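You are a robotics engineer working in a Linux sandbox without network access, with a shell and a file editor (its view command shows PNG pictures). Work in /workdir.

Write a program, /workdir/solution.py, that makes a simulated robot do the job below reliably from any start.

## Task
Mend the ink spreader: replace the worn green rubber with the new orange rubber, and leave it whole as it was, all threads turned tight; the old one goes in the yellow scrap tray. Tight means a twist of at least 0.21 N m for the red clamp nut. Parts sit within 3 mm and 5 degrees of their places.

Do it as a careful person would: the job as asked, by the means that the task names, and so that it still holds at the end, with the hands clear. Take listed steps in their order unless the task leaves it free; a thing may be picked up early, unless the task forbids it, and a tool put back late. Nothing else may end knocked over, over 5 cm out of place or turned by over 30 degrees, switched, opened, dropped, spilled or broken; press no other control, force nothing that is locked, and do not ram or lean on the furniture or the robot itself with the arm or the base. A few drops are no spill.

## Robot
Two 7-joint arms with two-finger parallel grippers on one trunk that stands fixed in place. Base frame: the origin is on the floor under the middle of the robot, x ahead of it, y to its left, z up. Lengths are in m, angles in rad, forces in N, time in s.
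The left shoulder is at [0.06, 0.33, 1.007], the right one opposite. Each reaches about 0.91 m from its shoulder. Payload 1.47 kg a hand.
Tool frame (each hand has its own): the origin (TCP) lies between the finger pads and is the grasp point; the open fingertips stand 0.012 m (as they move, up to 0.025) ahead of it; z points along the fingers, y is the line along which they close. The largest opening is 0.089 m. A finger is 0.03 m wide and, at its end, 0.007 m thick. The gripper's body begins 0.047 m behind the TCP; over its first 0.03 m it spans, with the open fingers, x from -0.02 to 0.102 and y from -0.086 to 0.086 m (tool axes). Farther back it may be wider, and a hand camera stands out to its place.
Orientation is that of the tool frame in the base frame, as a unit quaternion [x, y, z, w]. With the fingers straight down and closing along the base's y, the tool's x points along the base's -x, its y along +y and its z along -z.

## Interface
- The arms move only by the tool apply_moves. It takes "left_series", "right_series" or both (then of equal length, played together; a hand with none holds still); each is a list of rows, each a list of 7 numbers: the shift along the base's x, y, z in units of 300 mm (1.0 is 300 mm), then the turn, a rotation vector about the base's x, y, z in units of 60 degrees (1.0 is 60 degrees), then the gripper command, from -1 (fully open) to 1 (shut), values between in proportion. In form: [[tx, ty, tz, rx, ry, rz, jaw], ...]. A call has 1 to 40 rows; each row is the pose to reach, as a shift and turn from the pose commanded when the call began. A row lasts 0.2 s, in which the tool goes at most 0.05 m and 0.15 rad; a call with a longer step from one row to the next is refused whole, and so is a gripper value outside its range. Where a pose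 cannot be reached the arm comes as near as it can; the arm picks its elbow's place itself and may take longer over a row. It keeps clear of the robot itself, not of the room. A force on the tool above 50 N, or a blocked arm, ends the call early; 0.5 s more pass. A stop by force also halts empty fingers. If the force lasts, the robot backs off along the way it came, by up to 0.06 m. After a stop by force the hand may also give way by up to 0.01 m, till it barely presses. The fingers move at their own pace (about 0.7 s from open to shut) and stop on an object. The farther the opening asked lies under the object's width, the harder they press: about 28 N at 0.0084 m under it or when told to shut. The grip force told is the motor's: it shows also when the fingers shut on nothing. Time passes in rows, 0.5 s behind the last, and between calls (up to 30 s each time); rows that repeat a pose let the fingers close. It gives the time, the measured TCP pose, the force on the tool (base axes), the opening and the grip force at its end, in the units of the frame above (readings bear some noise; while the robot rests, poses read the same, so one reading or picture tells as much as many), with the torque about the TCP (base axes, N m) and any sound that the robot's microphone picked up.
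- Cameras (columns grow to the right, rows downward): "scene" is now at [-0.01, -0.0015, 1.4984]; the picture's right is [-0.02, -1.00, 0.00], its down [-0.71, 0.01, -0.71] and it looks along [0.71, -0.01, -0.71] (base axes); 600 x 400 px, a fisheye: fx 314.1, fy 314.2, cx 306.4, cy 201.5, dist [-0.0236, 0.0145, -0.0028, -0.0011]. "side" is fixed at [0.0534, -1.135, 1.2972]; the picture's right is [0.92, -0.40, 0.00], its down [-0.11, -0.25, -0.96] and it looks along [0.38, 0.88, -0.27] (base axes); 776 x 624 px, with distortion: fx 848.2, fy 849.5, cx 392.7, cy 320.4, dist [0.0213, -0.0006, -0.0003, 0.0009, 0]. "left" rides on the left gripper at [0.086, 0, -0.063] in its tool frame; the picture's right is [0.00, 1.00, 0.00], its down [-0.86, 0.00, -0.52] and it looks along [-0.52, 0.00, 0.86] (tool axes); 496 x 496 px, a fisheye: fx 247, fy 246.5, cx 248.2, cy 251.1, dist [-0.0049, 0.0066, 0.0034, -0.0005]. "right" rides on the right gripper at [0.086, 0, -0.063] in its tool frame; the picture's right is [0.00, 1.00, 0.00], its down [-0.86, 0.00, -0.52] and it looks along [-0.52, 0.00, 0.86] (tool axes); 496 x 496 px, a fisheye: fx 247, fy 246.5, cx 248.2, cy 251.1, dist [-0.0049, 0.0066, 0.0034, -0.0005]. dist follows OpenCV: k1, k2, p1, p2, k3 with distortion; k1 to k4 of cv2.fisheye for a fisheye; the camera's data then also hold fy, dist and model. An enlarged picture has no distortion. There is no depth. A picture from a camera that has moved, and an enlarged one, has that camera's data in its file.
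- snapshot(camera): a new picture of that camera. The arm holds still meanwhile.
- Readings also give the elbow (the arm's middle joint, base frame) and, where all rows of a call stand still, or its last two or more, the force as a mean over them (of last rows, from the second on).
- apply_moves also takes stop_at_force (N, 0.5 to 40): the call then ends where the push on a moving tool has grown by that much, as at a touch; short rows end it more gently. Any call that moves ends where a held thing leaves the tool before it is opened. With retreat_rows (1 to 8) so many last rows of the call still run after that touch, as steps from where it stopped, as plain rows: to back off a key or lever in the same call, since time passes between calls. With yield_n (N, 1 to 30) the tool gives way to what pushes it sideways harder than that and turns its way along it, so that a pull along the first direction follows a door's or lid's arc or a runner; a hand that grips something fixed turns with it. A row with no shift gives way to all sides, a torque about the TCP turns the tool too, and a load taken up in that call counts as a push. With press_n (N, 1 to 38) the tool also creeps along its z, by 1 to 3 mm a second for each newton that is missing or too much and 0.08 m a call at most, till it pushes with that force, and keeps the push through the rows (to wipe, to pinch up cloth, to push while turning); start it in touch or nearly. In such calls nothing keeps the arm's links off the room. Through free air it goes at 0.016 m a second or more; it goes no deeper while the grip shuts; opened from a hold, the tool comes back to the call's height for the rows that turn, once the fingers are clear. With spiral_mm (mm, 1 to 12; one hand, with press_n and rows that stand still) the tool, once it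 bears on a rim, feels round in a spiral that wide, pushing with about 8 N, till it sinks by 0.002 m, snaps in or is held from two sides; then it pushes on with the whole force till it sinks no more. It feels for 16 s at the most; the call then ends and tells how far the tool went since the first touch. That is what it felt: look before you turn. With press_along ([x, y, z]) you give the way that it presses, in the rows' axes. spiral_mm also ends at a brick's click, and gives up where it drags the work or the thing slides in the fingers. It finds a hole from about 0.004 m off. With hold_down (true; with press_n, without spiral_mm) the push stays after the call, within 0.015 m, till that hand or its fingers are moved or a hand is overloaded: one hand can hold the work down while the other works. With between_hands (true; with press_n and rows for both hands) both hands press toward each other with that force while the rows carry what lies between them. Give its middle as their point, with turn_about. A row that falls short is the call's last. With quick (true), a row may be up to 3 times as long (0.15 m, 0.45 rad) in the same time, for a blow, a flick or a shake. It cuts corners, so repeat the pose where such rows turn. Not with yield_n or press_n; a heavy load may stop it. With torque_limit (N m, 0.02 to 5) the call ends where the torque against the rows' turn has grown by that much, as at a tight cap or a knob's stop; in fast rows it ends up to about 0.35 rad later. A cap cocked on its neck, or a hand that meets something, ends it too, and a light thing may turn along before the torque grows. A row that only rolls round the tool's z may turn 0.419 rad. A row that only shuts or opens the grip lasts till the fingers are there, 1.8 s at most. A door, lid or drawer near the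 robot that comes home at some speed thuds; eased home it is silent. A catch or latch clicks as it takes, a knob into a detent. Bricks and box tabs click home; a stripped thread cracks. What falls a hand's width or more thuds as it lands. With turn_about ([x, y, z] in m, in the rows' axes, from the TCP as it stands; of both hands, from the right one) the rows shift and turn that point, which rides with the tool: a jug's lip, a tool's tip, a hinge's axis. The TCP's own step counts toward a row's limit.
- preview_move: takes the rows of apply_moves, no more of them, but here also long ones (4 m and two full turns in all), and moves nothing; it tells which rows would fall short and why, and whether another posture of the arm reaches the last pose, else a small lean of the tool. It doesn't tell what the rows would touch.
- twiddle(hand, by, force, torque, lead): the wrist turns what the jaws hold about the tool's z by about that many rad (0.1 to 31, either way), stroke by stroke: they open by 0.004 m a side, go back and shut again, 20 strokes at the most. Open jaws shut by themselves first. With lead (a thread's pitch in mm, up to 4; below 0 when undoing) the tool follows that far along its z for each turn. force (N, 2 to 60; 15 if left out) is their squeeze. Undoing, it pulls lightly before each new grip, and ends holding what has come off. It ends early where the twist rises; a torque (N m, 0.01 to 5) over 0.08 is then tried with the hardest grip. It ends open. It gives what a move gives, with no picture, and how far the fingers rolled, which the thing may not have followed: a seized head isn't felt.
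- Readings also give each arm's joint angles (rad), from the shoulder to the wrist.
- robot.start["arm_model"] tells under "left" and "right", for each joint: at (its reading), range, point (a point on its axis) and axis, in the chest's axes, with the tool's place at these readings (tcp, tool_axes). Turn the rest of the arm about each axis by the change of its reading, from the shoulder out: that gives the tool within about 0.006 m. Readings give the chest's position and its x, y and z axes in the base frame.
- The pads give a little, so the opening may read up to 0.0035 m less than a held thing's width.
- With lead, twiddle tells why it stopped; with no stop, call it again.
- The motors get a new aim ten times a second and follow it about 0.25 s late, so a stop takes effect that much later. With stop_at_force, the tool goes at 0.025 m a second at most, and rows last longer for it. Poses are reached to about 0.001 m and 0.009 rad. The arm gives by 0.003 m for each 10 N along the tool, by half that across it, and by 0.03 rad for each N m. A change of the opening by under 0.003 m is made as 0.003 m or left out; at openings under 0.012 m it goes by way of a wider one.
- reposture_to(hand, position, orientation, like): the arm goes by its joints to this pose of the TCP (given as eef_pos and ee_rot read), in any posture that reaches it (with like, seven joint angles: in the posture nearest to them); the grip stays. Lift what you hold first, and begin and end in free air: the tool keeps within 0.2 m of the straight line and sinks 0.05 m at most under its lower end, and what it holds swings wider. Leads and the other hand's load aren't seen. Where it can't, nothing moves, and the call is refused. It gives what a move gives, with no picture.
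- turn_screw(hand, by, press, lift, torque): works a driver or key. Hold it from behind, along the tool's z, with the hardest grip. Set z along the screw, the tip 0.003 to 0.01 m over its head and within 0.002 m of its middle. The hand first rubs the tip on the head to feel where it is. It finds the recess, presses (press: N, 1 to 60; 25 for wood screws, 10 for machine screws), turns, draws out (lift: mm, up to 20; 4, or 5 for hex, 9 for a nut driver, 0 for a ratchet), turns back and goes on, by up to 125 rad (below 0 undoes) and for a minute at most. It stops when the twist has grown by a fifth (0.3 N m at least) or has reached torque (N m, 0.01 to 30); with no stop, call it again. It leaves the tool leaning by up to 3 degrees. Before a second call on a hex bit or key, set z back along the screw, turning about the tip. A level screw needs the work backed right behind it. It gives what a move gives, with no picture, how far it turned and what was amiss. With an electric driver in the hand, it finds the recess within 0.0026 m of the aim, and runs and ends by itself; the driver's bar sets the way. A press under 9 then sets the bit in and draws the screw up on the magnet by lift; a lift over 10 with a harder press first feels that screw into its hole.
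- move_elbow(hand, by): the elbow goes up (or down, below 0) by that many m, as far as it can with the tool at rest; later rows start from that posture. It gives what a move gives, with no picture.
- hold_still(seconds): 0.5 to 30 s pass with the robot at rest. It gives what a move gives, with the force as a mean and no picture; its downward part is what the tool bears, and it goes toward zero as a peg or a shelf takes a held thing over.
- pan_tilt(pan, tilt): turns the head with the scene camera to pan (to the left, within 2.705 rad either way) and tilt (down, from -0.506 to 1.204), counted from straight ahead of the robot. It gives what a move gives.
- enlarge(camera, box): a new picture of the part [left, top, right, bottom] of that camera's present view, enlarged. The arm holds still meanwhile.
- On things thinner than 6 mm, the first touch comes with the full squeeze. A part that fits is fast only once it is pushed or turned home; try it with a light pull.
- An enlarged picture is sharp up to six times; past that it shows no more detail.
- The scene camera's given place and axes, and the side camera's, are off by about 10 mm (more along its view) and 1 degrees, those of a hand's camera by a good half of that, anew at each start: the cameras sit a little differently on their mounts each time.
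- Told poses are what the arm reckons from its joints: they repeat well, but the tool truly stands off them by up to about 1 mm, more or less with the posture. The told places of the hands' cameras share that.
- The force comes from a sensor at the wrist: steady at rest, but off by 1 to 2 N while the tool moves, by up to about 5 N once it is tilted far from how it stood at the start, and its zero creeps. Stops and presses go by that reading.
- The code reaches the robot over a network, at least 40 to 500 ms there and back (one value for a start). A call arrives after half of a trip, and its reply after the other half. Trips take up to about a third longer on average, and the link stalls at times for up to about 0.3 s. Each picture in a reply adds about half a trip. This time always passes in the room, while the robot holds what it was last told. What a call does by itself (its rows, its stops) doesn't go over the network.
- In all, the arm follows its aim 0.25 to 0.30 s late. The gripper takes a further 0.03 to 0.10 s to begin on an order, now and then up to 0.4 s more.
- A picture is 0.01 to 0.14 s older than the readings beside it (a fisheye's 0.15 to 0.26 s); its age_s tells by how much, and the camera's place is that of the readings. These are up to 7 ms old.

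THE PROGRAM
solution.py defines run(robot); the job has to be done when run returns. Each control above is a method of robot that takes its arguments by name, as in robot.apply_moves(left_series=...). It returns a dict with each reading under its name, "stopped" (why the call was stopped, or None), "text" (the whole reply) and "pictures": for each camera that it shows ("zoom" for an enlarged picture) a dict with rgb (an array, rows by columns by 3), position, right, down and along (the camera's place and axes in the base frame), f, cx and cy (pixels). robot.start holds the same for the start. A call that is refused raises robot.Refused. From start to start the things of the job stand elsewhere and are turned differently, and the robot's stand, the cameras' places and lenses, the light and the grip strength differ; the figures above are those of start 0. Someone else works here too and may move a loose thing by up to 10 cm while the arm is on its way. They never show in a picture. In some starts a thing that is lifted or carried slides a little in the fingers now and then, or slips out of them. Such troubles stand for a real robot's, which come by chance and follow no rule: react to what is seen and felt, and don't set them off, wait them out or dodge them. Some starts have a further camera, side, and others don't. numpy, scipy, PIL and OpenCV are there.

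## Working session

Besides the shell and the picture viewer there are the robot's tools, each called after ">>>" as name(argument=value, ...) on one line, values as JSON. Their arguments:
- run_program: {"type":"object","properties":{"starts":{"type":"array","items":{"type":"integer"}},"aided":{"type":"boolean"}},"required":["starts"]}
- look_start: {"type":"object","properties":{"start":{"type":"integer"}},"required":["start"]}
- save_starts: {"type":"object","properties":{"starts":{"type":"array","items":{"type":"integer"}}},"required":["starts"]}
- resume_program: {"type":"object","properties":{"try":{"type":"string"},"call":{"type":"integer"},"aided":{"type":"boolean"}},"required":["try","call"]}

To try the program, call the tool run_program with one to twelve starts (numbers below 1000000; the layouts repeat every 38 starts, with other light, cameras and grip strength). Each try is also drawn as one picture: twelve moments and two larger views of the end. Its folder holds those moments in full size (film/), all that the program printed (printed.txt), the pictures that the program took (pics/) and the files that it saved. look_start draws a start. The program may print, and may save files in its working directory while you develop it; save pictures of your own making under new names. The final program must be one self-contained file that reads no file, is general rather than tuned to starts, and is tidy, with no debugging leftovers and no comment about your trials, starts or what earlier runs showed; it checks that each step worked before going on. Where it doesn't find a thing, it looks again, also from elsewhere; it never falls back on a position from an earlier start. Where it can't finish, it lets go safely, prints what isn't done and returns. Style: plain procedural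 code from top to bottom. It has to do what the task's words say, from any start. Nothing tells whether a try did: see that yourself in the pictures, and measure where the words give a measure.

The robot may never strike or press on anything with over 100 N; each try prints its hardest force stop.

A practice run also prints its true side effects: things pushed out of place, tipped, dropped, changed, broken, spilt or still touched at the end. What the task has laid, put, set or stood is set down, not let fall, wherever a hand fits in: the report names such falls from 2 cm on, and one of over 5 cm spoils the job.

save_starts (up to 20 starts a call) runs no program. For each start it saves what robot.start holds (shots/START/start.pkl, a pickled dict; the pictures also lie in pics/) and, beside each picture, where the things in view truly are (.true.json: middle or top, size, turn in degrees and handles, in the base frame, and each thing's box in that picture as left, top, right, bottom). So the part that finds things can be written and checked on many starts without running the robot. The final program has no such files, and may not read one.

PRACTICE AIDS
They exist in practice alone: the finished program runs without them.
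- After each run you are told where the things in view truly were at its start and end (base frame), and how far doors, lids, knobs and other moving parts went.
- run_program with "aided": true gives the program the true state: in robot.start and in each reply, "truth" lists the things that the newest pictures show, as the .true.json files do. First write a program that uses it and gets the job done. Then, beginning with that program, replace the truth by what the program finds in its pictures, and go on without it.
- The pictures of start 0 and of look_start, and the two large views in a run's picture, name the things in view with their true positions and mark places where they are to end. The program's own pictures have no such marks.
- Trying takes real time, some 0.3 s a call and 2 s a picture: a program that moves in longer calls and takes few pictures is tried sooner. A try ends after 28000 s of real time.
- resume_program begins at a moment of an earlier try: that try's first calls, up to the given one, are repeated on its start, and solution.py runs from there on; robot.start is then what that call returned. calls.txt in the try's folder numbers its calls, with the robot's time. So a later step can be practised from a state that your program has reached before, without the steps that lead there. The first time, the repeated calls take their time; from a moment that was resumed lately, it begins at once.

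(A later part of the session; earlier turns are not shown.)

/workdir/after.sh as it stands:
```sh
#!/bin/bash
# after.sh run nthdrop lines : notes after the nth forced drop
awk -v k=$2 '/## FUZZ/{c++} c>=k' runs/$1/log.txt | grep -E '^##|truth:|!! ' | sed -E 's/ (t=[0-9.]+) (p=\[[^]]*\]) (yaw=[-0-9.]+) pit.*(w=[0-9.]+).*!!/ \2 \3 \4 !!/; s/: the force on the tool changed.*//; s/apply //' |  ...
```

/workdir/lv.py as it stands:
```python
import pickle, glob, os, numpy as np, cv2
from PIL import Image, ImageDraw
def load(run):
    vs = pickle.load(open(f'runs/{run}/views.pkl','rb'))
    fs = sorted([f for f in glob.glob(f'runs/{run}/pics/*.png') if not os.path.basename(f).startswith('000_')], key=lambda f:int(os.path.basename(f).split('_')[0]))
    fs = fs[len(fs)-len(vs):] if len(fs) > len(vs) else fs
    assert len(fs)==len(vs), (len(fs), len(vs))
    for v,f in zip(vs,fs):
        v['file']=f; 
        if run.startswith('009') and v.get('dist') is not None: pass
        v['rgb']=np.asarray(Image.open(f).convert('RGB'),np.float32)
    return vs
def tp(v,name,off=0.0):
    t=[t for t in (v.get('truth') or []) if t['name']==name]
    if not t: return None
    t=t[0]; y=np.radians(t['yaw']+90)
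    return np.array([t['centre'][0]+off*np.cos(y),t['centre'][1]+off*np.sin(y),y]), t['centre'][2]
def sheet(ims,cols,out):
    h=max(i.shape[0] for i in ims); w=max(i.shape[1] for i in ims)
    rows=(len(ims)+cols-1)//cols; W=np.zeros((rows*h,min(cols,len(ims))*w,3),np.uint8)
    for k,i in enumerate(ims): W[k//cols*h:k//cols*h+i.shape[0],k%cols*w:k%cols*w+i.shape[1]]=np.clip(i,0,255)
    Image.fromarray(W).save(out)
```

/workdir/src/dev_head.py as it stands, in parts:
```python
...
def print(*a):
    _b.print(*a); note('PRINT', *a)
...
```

```bash
cd /workdir && ./after.sh 026_start800 2 36; echo ======801; ./after.sh 026_start801 1 24;  echo ======809; ./after.sh 026_start809 3 20; echo =====802; ./after.sh 026_start802 3 34; echo =====803;  ./after.sh 026_start803 3 22; echo ====805;  ./after.sh 026_start805 3 70
```

```text
## FUZZ drop the left nut 0.6446
## PRINT Trouble: the left nut slipped from the fingers.
      truth: nut [0.583, 0.165, 0.884] 148/25
## holder [ 0.575   0.0767 -0.1047] 0.7958 [ 0.5752  0.0772 -0.1081] [0.8889 0.3889 0.3056 1.     0.625  0.625 ]
## nut [-0.5256 -7.4162 28.1724]
## FUZZ drop the left nut 0.8330
## PRINT Trouble: the left nut slipped from the fingers.
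      truth: nut [0.584, 0.167, 0.884] 155/22
## holder [ 0.5752  0.0772 -0.1047] 0.7950 [ 0.5748  0.0768 -0.1032] [0.9583 0.375  0.4722 1.     0.7917 0.6667]
## nut [-0.07    1.5897 -0.7739]
      truth: nut [0.586, 0.182, 0.902] 154/22
## stud [0.5 0.3 0. ] 0.6963
## nut in hand [ -0.3   -0.6  -15.22] 0.2308
## PRINT Trouble: the left nut does not sit in the middle of the fingers.
369 lower_to_touch<let_go l p=[0.5845, 0.168, 0.9047] yaw=83.8 w=0.0295 !! stopped in row 9 (left hand)
## touch -0.0009
      truth: nut [0.584, 0.167, 0.884] 153/21
## holder [ 0.5748  0.0768 -0.1047] 0.7936 [ 0.5751  0.077  -0.1079] [0.9306 0.375  0.1111 1.     0.6667 0.75  ]
## nut [ 0.2575 -0.4172  0.556 ]
      truth: nut [0.586, 0.183, 0.901] 153/21
## stud [ 0.4 -0.2  0. ] 0.6833
## nut in hand [  0.1   -1.8  -15.22] 0.2284
## PRINT Trouble: the left nut does not sit in the middle of the fingers.
390 lower_to_touch<let_go l p=[0.5849, 0.1679, 0.9059] yaw=83.7 w=0.0295 !! stopped in row 9 (left hand)
## touch -0.0003
      truth: nut [0.585, 0.167, 0.884] 152/21
## holder [ 0.5751  0.077  -0.1047] 0.7901 [ 0.5751  0.0768 -0.1043] [0.9583 0.4306 0.5278 1.     0.875  0.75  ]
## nut [ 0.6617  0.3328 -0.3798]
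      truth: nut [0.586, 0.182, 0.901] 153/21
## stud [0.4 0.  0. ] 0.7063
## nut in hand [  0.4    1.3  -15.22] 0.2299
## PRINT Trouble: the left nut does not sit in the middle of the fingers.
411 lower_to_touch<let_go l p=[0.5856, 0.1678, 0.9055] yaw=83.8 w=0.0295 !! stopped in row 9 (left hand)
## touch -0.0003
      truth: nut [0.586, 0.167, 0.884] 152/21
## holder [ 0.5736  0.0768 -0.1047] 0.7892 [ 0.5746  0.0773 -0.1038] [0.9306 0.4722 0.6111 1.     0.7917 0.6667]
======801
## FUZZ drop the clamp bar 0.9289
## PRINT Trouble: the clamp bar slipped from the fingers.
      truth: bar [0.606, 0.056, 0.88] -89/90
## laid [18.587  17.7494  8.6157 -0.9673 -0.5119] 0.4558 [0.9722 0.625  0.0556 0.6944 0.5    0.5417]
## see the clamp bar 0.4566 [ 0.6234  0.0716  0.0101  0.8793 -0.0002] [0.8611 0.4722 0.1667 0.5    0.5417 0.5833]
## see the clamp bar 0.5694 [ 0.4573  0.0954 -0.0032  0.8794  0.0006] [0.6111 0.9861 0.25   0.75   0.4167 0.7917]
## see the clamp bar 0.5336 [ 0.5423  0.0189 -0.0005  0.858   0.0001] [0.5833 0.7083 0.75   0.2222 0.7083 0.625 ]
## see the clamp bar 0.5926 [ 0.4527  0.137  -0.0044  0.873   0.0014] [0.5278 0.8889 0.5556 0.8056 0.5833 0.5833]
## see the clamp bar 0.3656 [ 0.4649  0.1102 -0.0005  0.873   0.0002] [0.9861 0.9861 0.4444    nan 0.5    0.5833]
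## see the clamp bar 0.6037 [ 0.4951  0.1065 -0.0028  0.8731  0.0007] [0.9028 0.6111 0.5       nan 0.5    0.6667]
## see the clamp bar 0.6335 [ 0.3175  0.1974 -0.0019  0.858   0.0065] [0.8889 0.5972 0.4444 1.     0.75   0.7917]
## see the clamp bar 0.6040 [ 0.4951  0.1071 -0.0022  0.873   0.0003] [0.9583 0.5694 0.4444    nan 0.375  0.7917]
## see the clamp bar 0.6221 [0.4884 0.1074 0.0334 0.8878 0.1334] [0.7361 0.6111 0.5833    nan 0.5417 0.5417]
## see the clamp bar 0.2974 [ 0.4643  0.1398  0.0003  0.8731 -0.0002] [1.     0.5972 0.5    0.5278 0.4583 0.5   ]
## see the clamp bar 0.6861 [ 0.4984 -0.1625 -0.0042  0.8464 -0.06  ] [0.8333 0.4444 0.5833    nan 0.4167 0.2083]
## see the clamp bar 0.6565 [ 0.498  -0.1476 -0.0079  0.858   0.    ] [0.8056 0.3889 0.5556    nan 0.375  0.125 ]
## see the clamp bar 0.6861 [ 0.4981 -0.16   -0.0036  0.8486 -0.0649] [0.8333 0.4028 0.5556    nan 0.375  0.1667]
## see the clamp bar 0.6888 [ 0.4944 -0.108  -0.0017  0.888  -0.    ] [0.8889 0.4583 0.5833    nan 0.5833 0.125 ]
## see the clamp bar 0.3629 [ 0.4269  0.1584  0.0038  0.8728 -0.0014] [0.7639 1.     0.6111 0.6389 0.7083 0.875 ]
## see the clamp bar 0.6021 [ 0.3284  0.2065  0.0207  0.873  -0.0292] [0.8472 0.5139 0.1944    nan 0.25   0.7917]
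## see the clamp bar 0.5930 [ 0.3165  0.2367  0.0392  0.858  -0.0512] [0.8889 0.4306 0.75   0.9167 0.1667 0.7083]
## see the clamp bar 0.6011 [ 0.3284  0.2066  0.0135  0.8729 -0.0215] [0.875  0.5    0.25      nan 0.2917 0.6667]
## see the clamp bar 0.6252 [ 0.34    0.2042  0.0152  0.8879 -0.0178] [0.7917 0.4583 0.4167 0.3056 0.5417 0.4167]
## see the clamp bar 0.2459 [ 0.4751  0.1515 -0.1531  0.873   0.0001] [0.5833 0.4444 0.6111 0.6389 0.5417 0.875 ]
======809
## FUZZ drop the clamp bar 0.4955
## PRINT Trouble: the clamp bar slipped from the fingers.
      truth: bar [0.602, -0.074, 0.88] -88/90
## laid [ 21.5181 -10.0761   3.1547   1.5993   0.4653] 0.3949 [1.     0.5    0.5    1.     0.5417 0.4583]
## see the clamp bar 0.4499 [ 0.6115 -0.0867  0.0413  0.88    0.0097] [1.     0.5417 0.75      nan 0.7083 0.5   ]
## see the clamp bar 0.5470 [ 0.4604 -0.0892  0.0056  0.882   0.0001] [0.6111 0.9722 0.9167    nan 0.6667 0.7083]
## see the clamp bar 0.5535 [ 0.6188 -0.0095  0.0432  0.858   0.0008] [0.8611 0.4722 1.     0.5556 0.7083 0.75  ]
## see the clamp bar 0.4181 [ 0.6221 -0.0151 -0.0259  0.8578  0.    ] [0.4722 0.5139 0.5278 0.5278 0.4583 0.7083]
## see the clamp bar 0.5146 [ 0.5404 -0.0436  0.0396  0.8581  0.0001] [0.625  0.875  0.6944    nan 0.5833 0.5417]
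## see the clamp bar 0.5150 [ 0.5405 -0.0448  0.0402  0.858   0.0014] [0.5833 0.8889 0.5556    nan 0.6667 0.625 ]
## see the clamp bar 0.5514 [0.5768 0.1421 0.0229 0.873  0.0036] [0.8333 0.2917 0.6944 1.     0.125  0.5   ]
## see the clamp bar 0.5699 [ 0.4716  0.0482  0.0097  0.8879 -0.0022] [0.4861 0.9306 0.3056 0.9444 0.7083 0.4167]
## see the clamp bar 0.4845 [ 0.6481 -0.047  -0.0236  0.818  -0.1741] [0.8333 0.4028 0.5278 0.5278 0.25   0.4583]
## see the clamp bar 0.6509 [ 0.5056 -0.1812  0.0071  0.8214 -0.0112] [0.7917 0.4861 0.3333 0.     0.3333 0.0833]
## see the clamp bar 0.6507 [ 0.5043 -0.1739  0.0022  0.833  -0.0171] [0.7639 0.5972 0.3889    nan 0.375  0.125 ]
## see the clamp bar 0.6411 [ 0.4972 -0.1298 -0.0062  0.8783 -0.0238] [0.7361 0.4167 0.6389    nan 0.3333 0.0833]
## see the clamp bar 0.6288 [ 0.4958 -0.1077 -0.0032  0.8914  0.0032] [0.8333 0.5833 0.4167    nan 0.375  0.125 ]
## see the clamp bar 0.5182 [ 0.6292 -0.0177  0.0381  0.858  -0.0002] [0.8056 0.5139 0.4722 0.5    0.4583 0.3333]
## see the clamp bar 0.6476 [ 0.8207 -0.1751  0.0359  0.858  -0.    ] [0.4722 0.3333 0.        nan 0.     0.1667]
## see the clamp bar 0.6475 [ 0.8174 -0.1694  0.006   0.8609 -0.0293] [0.3611 0.25   0.1111    nan 0.     0.2083]
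=====802
## FUZZ drop the new rubber 0.2085
## PRINT Trouble: the new rubber slipped from the fingers.
      truth: new [0.507, -0.132, 0.854] -99/0
## holder [ 0.553  -0.1023 -0.1745] 0.8642 [ 0.5532 -0.1028 -0.1648] [1.     1.     1.     1.     0.375  0.4167]
## see the new rubber 0.6560 [ 0.5166 -0.1341 -0.1618  0.859  -0.0049] [1.     0.7917 0.9722 1.     1.     1.    ]
297 take_hold<grip_strip<take_strip l p=[0.5188, -0.0649, 0.8787] yaw=80.8 w=0.0621 !! stopped in row 7 (left hand)
298 take_hold<grip_strip<take_strip l p=[0.5189, -0.065, 0.8786] yaw=80.6 w=0.0621 !! stopped in row 1 (left hand)
## blocked the new rubber 0.0680
## see the new rubber 0.8922 [ 0.5169 -0.1336 -0.1602  0.8587 -0.0049] [1.     0.8333 1.     1.     0.9583 1.    ]
306 take_hold<grip_strip<take_strip l p=[0.5137, -0.0971, 0.8784] yaw=80.6 w=0.0621 !! stopped in row 7 (left hand)
307 take_hold<grip_strip<take_strip l p=[0.5138, -0.0972, 0.8783] yaw=80.6 w=0.0621 !! stopped in row 1 (left hand)
## blocked the new rubber 0.0350
## see the new rubber 0.8991 [ 0.5166 -0.1339 -0.1608  0.8588 -0.002 ] [1.     0.8472 1.     1.     0.9583 1.    ]
315 take_hold<grip_strip<take_strip l p=[0.5229, -0.0384, 0.9064] yaw=80.3 w=0.0621 !! stopped in row 3 (left hand)
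316 take_hold<grip_strip<take_strip l p=[0.5236, -0.0373, 0.905] yaw=80.3 w=0.0621 !! stopped in row 3 (left hand)
## blocked the new rubber 0.0960
      truth: holder [0.59, -0.109, 0.868] -101/0; bar [0.614, -0.114, 0.876] -101/0
## see the new rubber 0.8993 [ 0.5168 -0.1337 -0.1628  0.8588 -0.0007] [1.     0.8889 1.     1.     1.     1.    ]
324 take_hold<grip_strip<take_strip l p=[0.5083, -0.1323, 0.8784] yaw=80.3 w=0.0621 !! stopped in row 7 (left hand)
325 take_hold<grip_strip<take_strip l p=[0.5082, -0.1323, 0.8783] yaw=80.5 w=0.0621 !! stopped in row 1 (left hand)
## blocked the new rubber 0.0000
## PRINT Trouble: the new rubber cannot be gripped.
## holder [ 0.5547 -0.1013 -0.1745] 0.8583 [ 0.5549 -0.1011 -0.1832] [0.9722 0.9583 1.     1.     0.375  0.3333]
## see the new rubber 0.8986 [ 0.5171 -0.1336 -0.1624  0.8587 -0.0061] [1.     0.9167 1.     1.     1.     1.    ]
336 take_hold<grip_strip<take_strip l p=[0.5198, -0.0653, 0.8788] yaw=80.8 w=0.0621 !! stopped in row 7 (left hand)
337 take_hold<grip_strip<take_strip l p=[0.52, -0.0652, 0.8784] yaw=80.8 w=0.0621 !! stopped in row 2 (left hand)
## blocked the new rubber 0.0680
## see the new rubber 0.8998 [ 0.517  -0.1337 -0.1629  0.8587 -0.003 ] [1.     0.9028 1.     1.     1.     1.    ]
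345 take_hold<grip_strip<take_strip l p=[0.5153, -0.0976, 0.8786] yaw=80.8 w=0.0621 !! stopped in row 7 (left hand)
346 take_hold<grip_strip<take_strip l p=[0.5158, -0.0978, 0.8785] yaw=80.9 w=0.0624 !! stopped in row 1 (left hand)
## blocked the new rubber 0.0350
## see the new rubber 0.9038 [ 0.5168 -0.1337 -0.163   0.859  -0.003 ] [1.     0.9583 1.     1.     1.     1.    ]
354 take_hold<grip_strip<take_strip l p=[0.5247, -0.0377, 0.893] yaw=80.9 w=0.0621 !! stopped in row 5 (left hand)
355 take_hold<grip_strip<take_strip l p=[0.5249, -0.0375, 0.8785] yaw=80.9 w=0.0621 !! stopped in row 4 (left hand)
=====803
## FUZZ drop the new rubber 0.2695
## PRINT Trouble: the new rubber slipped from the fingers.
      truth: new [0.544, -0.096, 0.881] -103/15
## holder [ 0.5167 -0.0571 -0.2094] 0.4834 [ 0.5167 -0.0575 -0.207 ] [0.6389 0.1806 0.5833 1.     0.2083 0.2917]
## holder [ 0.5197 -0.0586 -0.2094] 0.4733 [ 0.5197 -0.0563 -0.2008] [0.8056 0.5833 0.9722 0.9167 0.4167 0.5417]
## holder [0.5497 0.1424 1.5359] 0.4768 [0.5499 0.1408 1.5359] [0.3611 0.2222 0.9444 0.4722 0.5    0.7083]
## holder [ 0.5212 -0.0586 -0.2094] 0.4531 [ 0.5209 -0.0556 -0.2056] [0.8333 0.6111 0.6944 0.6111 0.5    0.625 ]
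## holder [0.5527 0.1424 1.501 ] 0.3522 [0.551  0.1415 1.4963] [0.375  0.25   0.6389 0.6944 0.4583 0.75  ]
## holder [ 0.5182 -0.0571 -0.2094] 0.5042 [ 0.5176 -0.057  -0.2046] [1.     0.875  1.     0.9722 0.3333 0.7083]
## holder [ 0.3622 -0.1141  0.    ] 0.5094 [ 0.3614 -0.1185  0.0206] [0.7778 0.0556 0.1667 0.     0.0833 0.    ]
## see the new rubber 0.5736 [ 0.5538 -0.0757 -0.195   0.8661 -0.0745] [0.5833 0.2917 0.2778 0.3333 0.5833 0.375 ]
## see the new rubber 0.7497 [ 0.5512 -0.1012 -0.211   0.875  -0.0143] [0.9028 0.7917 0.0556 0.2222 0.0833 0.25  ]
## see the new rubber 0.7343 [ 0.5549 -0.0662 -0.2092  0.859  -0.0791] [0.2361 0.1667 0.25   0.4444 0.25   0.4167]
## see the new rubber 0.7514 [ 0.5504 -0.102  -0.2202  0.874   0.0014] [0.9444 0.4722 0.0278 0.3889 0.0833 0.5417]
## see the new rubber 0.7234 [ 0.5532 -0.0979 -0.2115  0.889   0.0002] [0.     0.4583 0.5278 0.4722 0.25   0.25  ]
## see the new rubber 0.6476 [ 0.5486 -0.0859 -0.1881  0.9001  0.0543] [0.9167 0.8333 0.5556    nan 0.6667 0.75  ]
## see the new rubber 0.6109 [ 0.5529 -0.0978 -0.2155  0.8875  0.0144] [0.9167 0.5972 0.4722    nan 0.25   0.4167]
## see the new rubber 0.6111 [ 0.5529 -0.0978 -0.2153  0.8872  0.0093] [0.9583 0.625  0.4444 0.4167 0.25   0.4167]
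## see the new rubber 0.7483 [ 0.5594 -0.0629 -0.2331  0.8517 -0.1299] [0.25   0.2222 0.0833 0.1944 0.4583 0.375 ]
## see the new rubber 0.7933 [ 0.5529 -0.098  -0.2154  0.887   0.0119] [0.9583 0.6667 0.2778 0.3056 0.2917 0.4583]
## see the new rubber 0.7986 [ 0.5533 -0.0966 -0.2129  0.8888 -0.0012] [0.875  0.6528 0.6111    nan 0.2083 0.25  ]
## see the new rubber 0.7076 [ 0.5481 -0.0852 -0.18    0.9016  0.0738] [0.9167 0.8472 0.5       nan 0.5833 0.5   ]
====805
## FUZZ drop the new rubber 0.5665
## PRINT Trouble: the new rubber slipped from the fingers.
      truth: new [0.56, 0.003, 0.881] -69/25; bar [0.649, -0.087, 0.876] -61/0
## holder [ 0.5974 -0.117   0.5236] 0.5824 [ 0.5972 -0.1163  0.5167] [1.     0.8889 0.8056 1.     0.5833 0.125 ]
## see the new rubber 0.6841 [0.5703 0.0069 0.3685 0.8749 0.0228] [1.     0.4861 0.5556 0.5    0.4583 0.2083]
## see the new rubber 0.7767 [ 0.5684  0.0051  0.3713  0.8775 -0.039 ] [0.9583 0.9167 0.5556 0.4722 0.5    0.5417]
## blocked the new rubber 0.0680
      truth: holder [0.63, -0.1, 0.868] -60/0; new [0.565, 0.001, 0.88] -71/24; bar [0.652, -0.088, 0.876] -63/0; board [0.566, 0.192, 0.858] -78/0
## see the new rubber 0.7881 [ 0.5735  0.0025  0.3244  0.8775 -0.0433] [0.9722 0.875  0.5278 0.4167 0.375  0.5   ]
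## see the new rubber 0.7790 [ 0.5734  0.0028  0.3241  0.8776 -0.0411] [0.9861 0.8194 0.25   0.3889 0.4167 0.5   ]
## see the new rubber 0.7336 [ 0.5618  0.0448  0.3055  0.8416 -0.3496] [0.4861 0.375  0.4444 0.5556 0.4167 0.375 ]
## see the new rubber 0.7690 [ 0.5724  0.0055  0.3249  0.8741 -0.0554] [1.     0.9583 0.4722 0.6111 0.625  0.1667]
## grip [ -3.9741  -1.4058   0.127    4.1475 -23.0038] [0.7083 0.6944 0.4444    nan 0.5417 0.0833]
      truth: new [0.565, 0.001, 0.916] -71/24
## grip [  1.3967  -1.9969   5.3631   1.6651 -38.1799] [0.6806 0.2361 0.5833    nan 0.7917 0.2083]
## PRINT Trouble: the new rubber does not sit in the fingers as it should.
326 lower_to_touch<let_go l p=[0.5531, 0.0353, 0.8877] yaw=108.4 w=0.0456 !! stopped in row 14 (left hand)
## touch 0.0007
      truth: board [0.566, 0.191, 0.858] -78/0
## holder [ 0.5987 -0.1178  0.5236] 0.5789 [ 0.5977 -0.1175  0.5202] [0.9444 0.8611 0.7778 1.     0.5833 0.1667]
## see the new rubber 0.7715 [ 0.5735  0.0033  0.3215  0.8757 -0.0456] [0.9722 0.9583 0.4722 0.4167 0.375  0.375 ]
## see the new rubber 0.7747 [ 0.5715  0.0092  0.3211  0.8726 -0.0735] [0.9722 0.9583 0.5    0.7222 0.5    0.4583]
      truth: new [0.565, 0.001, 0.88] -72/23
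## grip [-13.4151  -1.5318  13.0856  11.0236  37.0146] [0.2917 0.5694 0.3333    nan 0.2917    nan]
## PRINT Trouble: the new rubber does not sit in the fingers as it should.
340 lower_to_touch<let_go l p=[0.5419, 0.0708, 0.8828] yaw=108.7 w=0.0456 !! stopped in row 2 (left hand)
## touch 0.0004
      truth: new [0.566, 0.001, 0.88] -72/23
## holder [ 0.5977 -0.1175  0.5236] 0.5801 [ 0.5977 -0.1181  0.5197] [0.9861 0.8889 0.9444 1.     0.5    0.25  ]
## see the new rubber 0.7639 [ 0.5742  0.0036  0.3202  0.8781 -0.0549] [0.9722 0.9861 0.3889 0.4722 0.4583 0.5833]
## see the new rubber 0.7629 [ 0.5742  0.0035  0.3203  0.8782 -0.0543] [0.9583 0.9583 0.4444 0.5278 0.5    0.5417]
## see the new rubber 0.7342 [ 0.5869 -0.0354  0.3187  0.8721 -0.0854] [0.7361 0.6389 0.4722    nan 0.25   0.2083]
## see the new rubber 0.7738 [ 0.5719  0.01    0.3194  0.8714 -0.0703] [0.9583 0.9444 0.6111 0.5556 0.4583 0.625 ]
      truth: new [0.565, 0.001, 0.88] -71/23
## grip [-14.2049  -2.3146  14.4867  11.7977  32.2034] [0.3194 0.5278 0.4722    nan 0.4167    nan]
      truth: new [0.566, 0.001, 0.92] -72/23
## grip [-14.998   -2.361    6.9298  11.1002  33.3412] [0.3194 0.4306 0.5833    nan 0.625     nan]
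      truth: new [0.552, -0.136, 0.904] -61/23
## stud [0.4 0.4 0. ] 0.7661
      truth: new [0.576, -0.179, 0.905] -61/23
## stud [ 0.4 -0.1  0. ] 0.8033
## studs apart 0.1444
      truth: holder [0.63, -0.098, 0.868] -61/0; new [0.588, -0.116, 0.904] -61/23; bar [0.652, -0.087, 0.876] -64/0
## grip [-1.8326 -0.4588  4.0933  2.616  37.6193] [0.25   0.2361 0.6944    nan 0.375     nan]
## PRINT Trouble: the new rubber does not sit in the fingers as it should.
370 lower_to_touch<let_go l p=[0.5425, 0.0716, 0.8856] yaw=108.4 w=0.0456 !! stopped in row 14 (left hand)
371 lower_to_touch<let_go l p=[0.5414, 0.0713, 0.8851] yaw=108.2 w=0.0456 !! stopped in row 3 (left hand)
## touch 0.0036
      truth: new [0.566, 0.001, 0.88] -71/24
## holder [ 0.5981 -0.115   0.4887] 0.5667 [ 0.5979 -0.1159  0.4974] [1.     0.875  0.8056 1.     0.625  0.5417]
## see the new rubber 0.7629 [ 0.5748  0.0031  0.325   0.8769 -0.065 ] [1.     1.     0.5556    nan 0.4583 0.5833]
## grip [-1.7296 -1.5541  1.8997  2.7921 -2.1136] [0.7083 0.6389 0.4722    nan 0.5833    nan]
      truth: new [0.566, 0.0, 0.914] -71/24
## grip [-2.8083 -1.7403 -3.0999  3.1084 14.1718] [0.7083 0.4444 0.5       nan 0.7083    nan]
      truth: new [0.555, -0.139, 0.906] -61/24
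## stud [-0.5  0.4  0. ] 0.7395
      truth: new [0.579, -0.183, 0.906] -61/24
      truth: new [0.579, -0.183, 0.907] -61/24
## stud [0.1 0.3 0. ] 0.8806
## studs apart 0.1444
## FUZZ drop the new rubber 0.4579
## PRINT Trouble: the new rubber slipped from the fingers.
      truth: new [0.578, -0.158, 0.867] -57/14
## holder [ 0.5977 -0.1155  0.4887] 0.8253 [ 0.5975 -0.1157  0.4962] [0.75   0.9861 1.     0.9722 0.2917 0.2083]
## see the new rubber 0.4880 [ 0.5889 -0.1705  0.4859  0.8774  0.0863] [0.5278 0.3889 0.5278 0.4722 0.5833 0.5417]
## see the new rubber 0.7030 [ 0.5852 -0.1534  0.5721  0.868  -0.0406] [0.9306 0.9861 0.5    0.3889 0.7083 0.625 ]
## see the new rubber 0.7853 [ 0.5853 -0.1534  0.5719  0.8681 -0.041 ] [0.9722 1.     0.3889 0.3611 0.6667 0.5833]
## see the new rubber 0.7432 [ 0.5852 -0.1534  0.5721  0.8679 -0.0395] [0.9583 0.9861 0.6111 0.3889 0.7083 0.5833]
## see the new rubber 0.5911 [ 0.5852 -0.1527  0.5759  0.889   0.0563] [0.3056 0.4444 0.6944 0.3889 0.75   0.2917]
## see the new rubber 0.1669 [ 0.58   -0.1403  0.5538  0.8818 -0.0143] [0.7639 0.8194 0.4444 0.3056 0.5417 0.7917]
```

```bash
cd /workdir && grep -B4 -A8 'PRINT Trouble.*slipped' runs/014_start38/log.txt | grep -E 'truth|slipped|stopped' | cut -c1-200; grep -B3 -A10 'PRINT Trouble: the worn rubber slipped' runs/025_start785/log.txt | cut -c1-200; cat > t30.py <<'EOF'
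from lv import *
import re
ims=[]
for run,k in (('026_start801',1),('026_start809',3),('026_start803',3),('026_start805',3),('026_start802',3),('026_start806',1)):
    vs=load(run); c=0; want=False
    for l in open(f'runs/{run}/log.txt'):
        if '## FUZZ' in l: c+=1
        m=re.search(r'snaps look<look<(locate_strip|locate_nut) pic(\d+)',l)
        if c>=k and m:
            print(run,m.group(2)); ims.append(vs[int(m.group(2))]['rgb']); break
sheet(ims,3,'viz/drops.png')
EOF
python3 t30.py
```

```text
204 apply take_strip<scrap_old_rubber r t=353.8 p=[0.6006, -0.09, 0.914] yaw=-71.3 pit=0.2 F=[-0.5, -0.2, 0.2] T=[0.02, -0.06, 0.0] w=0.0 g=20.3 q7=-1.531 !! stopped in row 7 (right hand): the held th
## PRINT Trouble: the worn rubber slipped from the fingers.
      truth: holder [0.622, -0.012, 0.868] -72/0; bar [0.644, -0.003, 0.876] -72/0; old [0.579, -0.026, 0.862] -72/0
## grip [ 0.2172  0.1028 -2.7458  0.5778  1.6547] [0.5833 0.75      nan 1.        nan 0.9583]
69 apply carry_strip<take_strip<scrap_old_rubber r t=376.6 p=[0.4791, 0.0095, 0.9199] yaw=-96.0 pit=-0.2 F=[-0.2, 0.1, -0.8] T=[-0.08, -0.03, 0.01] w=0.0458 g=28.5 q=[0.6, 0.3, 0.1, 1.8, -0.0, 1.0, -0
70 apply carry_strip<set_strip_down<scrap_old_rubber r t=377.9 p=[0.5159, -0.0958, 0.9204] yaw=-91.8 pit=-0.2 F=[-0.1, -0.8, 0.1] T=[0.09, -0.02, 0.0] w=0.0 g=18.4 q=[0.5, 0.2, -0.0, 2.0, -0.0, 1.0, -
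## PRINT Trouble: the worn rubber slipped from the fingers.
71 apply set_jaws<release<let_go r t=378.8 p=[0.5161, -0.0954, 0.9207] yaw=-91.8 pit=-0.2 F=[-0.1, 0.4, 0.3] T=[-0.05, -0.02, 0.0] w=0.0161 g=0.1 q=[0.5, 0.2, -0.0, 1.9, -0.0, 1.0, -1.1]
72 apply release<let_go r t=379.6 p=[0.5156, -0.0956, 0.94] yaw=-91.8 pit=-0.2 F=[-0.1, 0.4, 0.1] T=[-0.05, -0.01, 0.01] w=0.0161 g=0.0 q=[0.5, 0.2, 0.0, 1.9, -0.0, 1.1, -1.1]
73 apply travel<stand_by r t=380.5 p=[0.5155, -0.0958, 0.9448] yaw=-91.8 pit=-0.2 F=[-0.1, 0.2, 0.1] T=[-0.01, -0.02, 0.0] w=0.0161 g=0.0 q=[0.5, 0.2, 0.0, 1.9, -0.0, 1.1, -1.1]
74 apply travel<stand_by r t=382.9 p=[0.4398, -0.3701, 1.0301] yaw=179.8 pit=-0.0 F=[-0.3, 0.2, 0.1] T=[-0.03, -0.05, 0.0] w=0.0161 g=0.0 q=[0.1, -0.3, -0.2, 2.2, -0.1, 1.3, -0.0]
75 apply travel<locate_tray<scrap_old_rubber r t=385.2 p=[0.5717, -0.2379, 1.0399] yaw=-85.1 pit=-0.1 F=[-0.2, 0.1, 0.4] T=[-0.01, -0.04, 0.0] w=0.0648 g=0.2 q=[0.3, 0.1, -0.2, 1.7, 0.0, 1.3, -1.5]
76 snaps look<look<locate_tray pic15
      truth: bar [0.561, 0.072, 0.876] -90/0; old [0.514, 0.019, 0.878] -81/1; tray [0.568, -0.199, 0.862] -86/0
## tray [ 0.568  -0.202   0.0436] 0.8228
77 apply travel<locate_strip<grip_strip r t=387.9 p=[0.5277, -0.0683, 0.9713] yaw=-96.3 pit=0.1 F=[-0.3, 0.1, 0.0] T=[0.0, -0.04, 0.01] w=0.0648 g=0.1 q=[0.5, 0.2, -0.0, 1.8, 0.0, 1.2, -1.0]
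78 snaps look<look<locate_strip pic16
026_start801 62
026_start809 68
026_start803 68
026_start805 60
026_start802 59
026_start806 69
```

View /workdir/viz/drops.png

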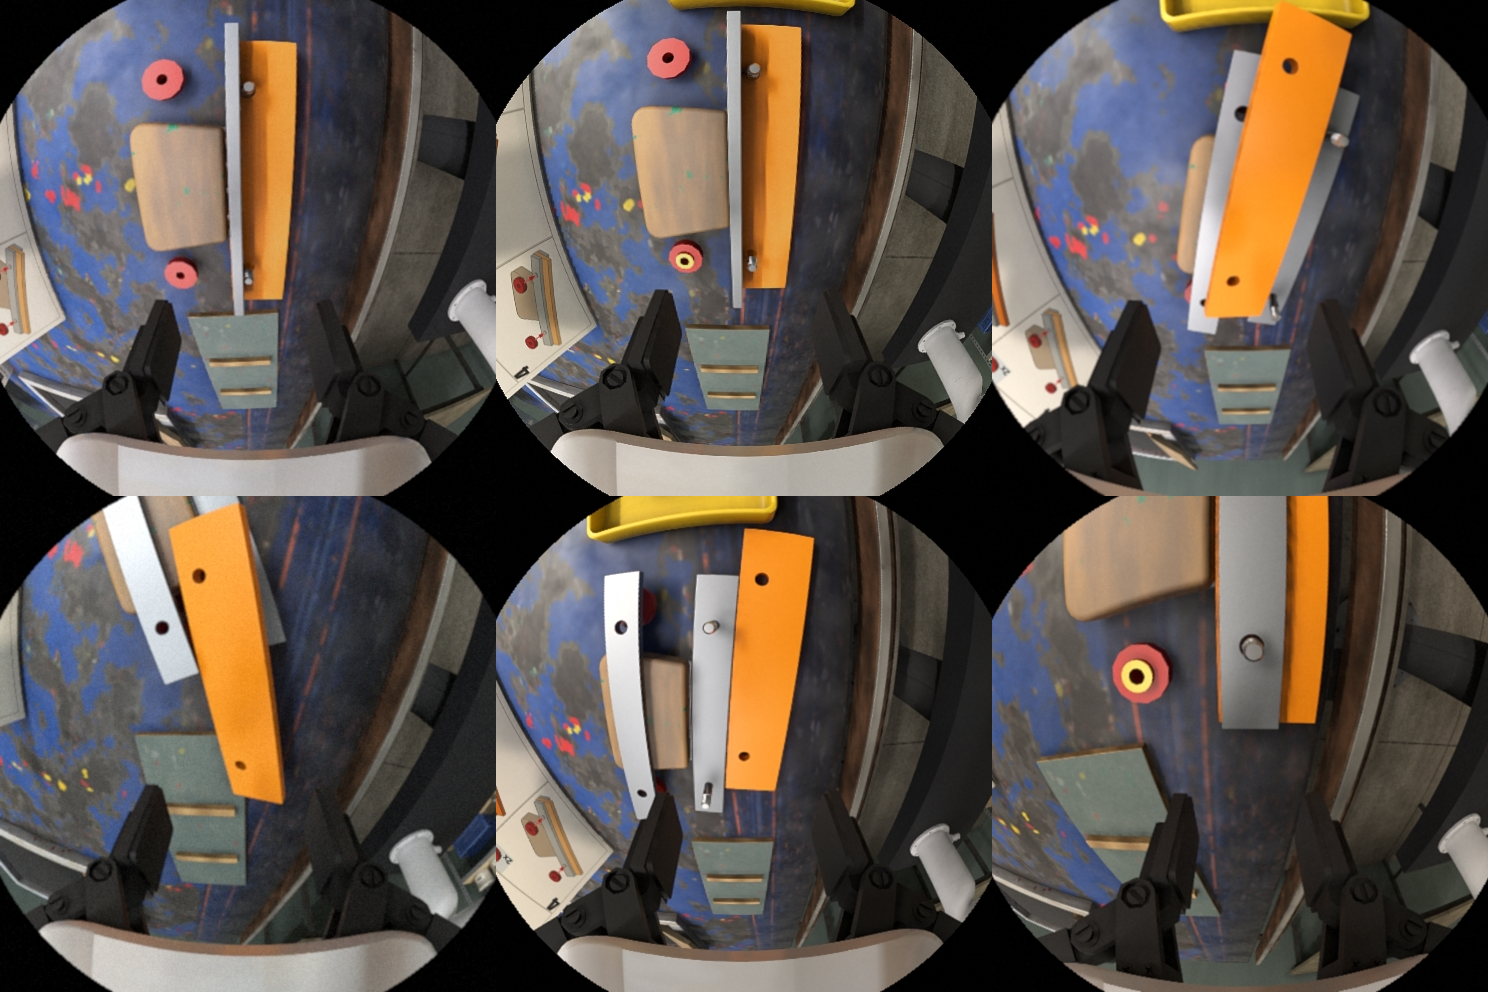

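```bash
cd /workdir && cat > t31.py <<'EOF'
# stats of accepted sightings against the truth
import re,glob,numpy as np
N={'the clamp bar':'bar','the worn rubber':'old','the new rubber':'new'}
rows=[]
for f in sorted(glob.glob('runs/02[0246]_*/log.txt')):
    T={}
    for l in open(f):
        if 'truth:' in l:
            for m in re.finditer(r'(bar|old|new) \[([^]]*)\] (-?\d+)/(\d+)',l): T[m.group(1)]=(np.array(eval(m.group(2))),int(m.group(3)),int(m.group(4)))
        m=re.match(r'## see (the \w+ \w+) (\S+) \[([^]]*)\] \[([^]]*)\]',l)
        if m and N[m.group(1)] in T:
            k=N[m.group(1)]; sc=float(m.group(2)); lie=np.array(m.group(3).split(),float); sh=np.array(m.group(4).split(),float)
            if sc>0.55 and np.nanmin(sh[:4],initial=1)>0.45 and np.nansum(sh[:4])>2.1 and np.nansum(sh[4:])>0.5:
                c,y,t=T[k]; o=0 if k=='bar' else 0.009
                e=np.hypot(lie[0]-o*np.cos(lie[2])-c[0],lie[1]-o*np.sin(lie[2])-c[1])
                rows.append((k,f.split('/')[1],sc,np.nanmin(sh[:4]),np.nanmean(sh[:4]),e,t))
for k in ('bar','old','new'):
    good=[r for r in rows if r[0]==k and r[5]<0.004 and r[6]<5]; bad=[r for r in rows if r[0]==k and not(r[5]<0.004 and r[6]<5)]
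    a=np.array([r[2:5] for r in good]); print(k,len(good),'pcts 0,2,10,50',np.percentile(a,[0,2,10,50],axis=0).round(2).T.tolist())
    b=np.array([r[2:7] for r in bad if r[5]>0.03]); 
    if len(b): print('  far',len(b),np.percentile(b[:,:3],[50,90,100],axis=0).round(2).T.tolist())
    for r in [r for r in bad if r[5]<=0.03][:14]: print('   ',r[1],np.round(r[2:],3))
EOF
python3 t31.py
```

```text
bar 116 pcts 0,2,10,50 [[0.74, 0.78, 0.83, 0.86], [0.64, 0.67, 0.75, 0.92], [0.87, 0.9, 0.93, 0.98]]
  far 88 [[0.63, 0.65, 0.67], [0.53, 0.62, 0.71], [0.66, 0.75, 0.87]]
    020_start761 [0.814 0.5   0.576 0.005 0.   ]
    020_start761 [0.806 0.819 0.899 0.01  0.   ]
old 92 pcts 0,2,10,50 [[0.66, 0.72, 0.74, 0.79], [0.5, 0.65, 0.75, 0.85], [0.8, 0.88, 0.91, 0.95]]
    026_start802 [7.27e-01 8.89e-01 9.72e-01 2.00e-03 6.00e+00]
    026_start802 [7.31e-01 8.47e-01 9.58e-01 2.00e-03 6.00e+00]
    026_start803 [6.90e-01 8.47e-01 9.51e-01 3.00e-03 8.00e+00]
    026_start803 [6.71e-01 7.78e-01 8.89e-01 2.00e-03 8.00e+00]
    026_start803 [6.74e-01 8.19e-01 9.34e-01 3.00e-03 8.00e+00]
    026_start803 [6.87e-01 7.64e-01 9.31e-01 2.00e-03 8.00e+00]
    026_start803 [6.73e-01 8.33e-01 9.13e-01 3.00e-03 8.00e+00]
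    026_start804 [6.71e-01 5.28e-01 7.15e-01 5.00e-03 1.20e+01]
    026_start804 [7.04e-01 5.28e-01 7.12e-01 5.00e-03 1.20e+01]
    026_start804 [6.03e-01 4.72e-01 8.02e-01 1.00e-03 1.20e+01]
    026_start804 [6.38e-01 5.56e-01 7.85e-01 1.00e-03 1.20e+01]
    026_start804 [6.39e-01 4.72e-01 7.92e-01 1.00e-03 1.20e+01]
    026_start804 [7.11e-01 5.83e-01 7.71e-01 5.00e-03 1.20e+01]
    026_start804 [6.30e-01 4.72e-01 7.67e-01 1.00e-03 1.20e+01]
new 84 pcts 0,2,10,50 [[0.66, 0.87, 0.87, 0.89], [0.5, 0.68, 0.77, 0.92], [0.88, 0.91, 0.93, 0.98]]
    026_start803 [6.48e-01 5.56e-01 7.69e-01 1.30e-02 1.50e+01]
    026_start803 [7.08e-01 5.00e-01 7.55e-01 1.30e-02 1.50e+01]
    026_start803 [7.17e-01 6.94e-01 7.82e-01 1.20e-02 1.50e+01]
    026_start803 [7.09e-01 5.56e-01 7.73e-01 1.40e-02 1.50e+01]
    026_start803 [7.08e-01 7.36e-01 7.78e-01 1.10e-02 1.50e+01]
    026_start803 [7.92e-01 4.72e-01 6.15e-01 1.00e-03 1.50e+01]
    026_start803 [6.23e-01 5.28e-01 7.18e-01 8.00e-03 4.10e+01]
    026_start803 [7.48e-01 4.72e-01 7.08e-01 4.00e-03 4.10e+01]
    026_start803 [6.61e-01 4.72e-01 7.22e-01 4.00e-03 4.10e+01]
    026_start803 [6.72e-01 6.11e-01 7.73e-01 9.00e-03 4.10e+01]
    026_start803 [6.73e-01 5.00e-01 7.59e-01 9.00e-03 4.10e+01]
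    026_start803 [7.41e-01 5.00e-01 6.98e-01 2.00e-03 4.10e+01]
    026_start803 [6.07e-01 6.67e-01 7.36e-01 2.00e-03 4.10e+01]
    026_start803 [5.88e-01 4.72e-01 6.84e-01 8.00e-03 4.10e+01]
```

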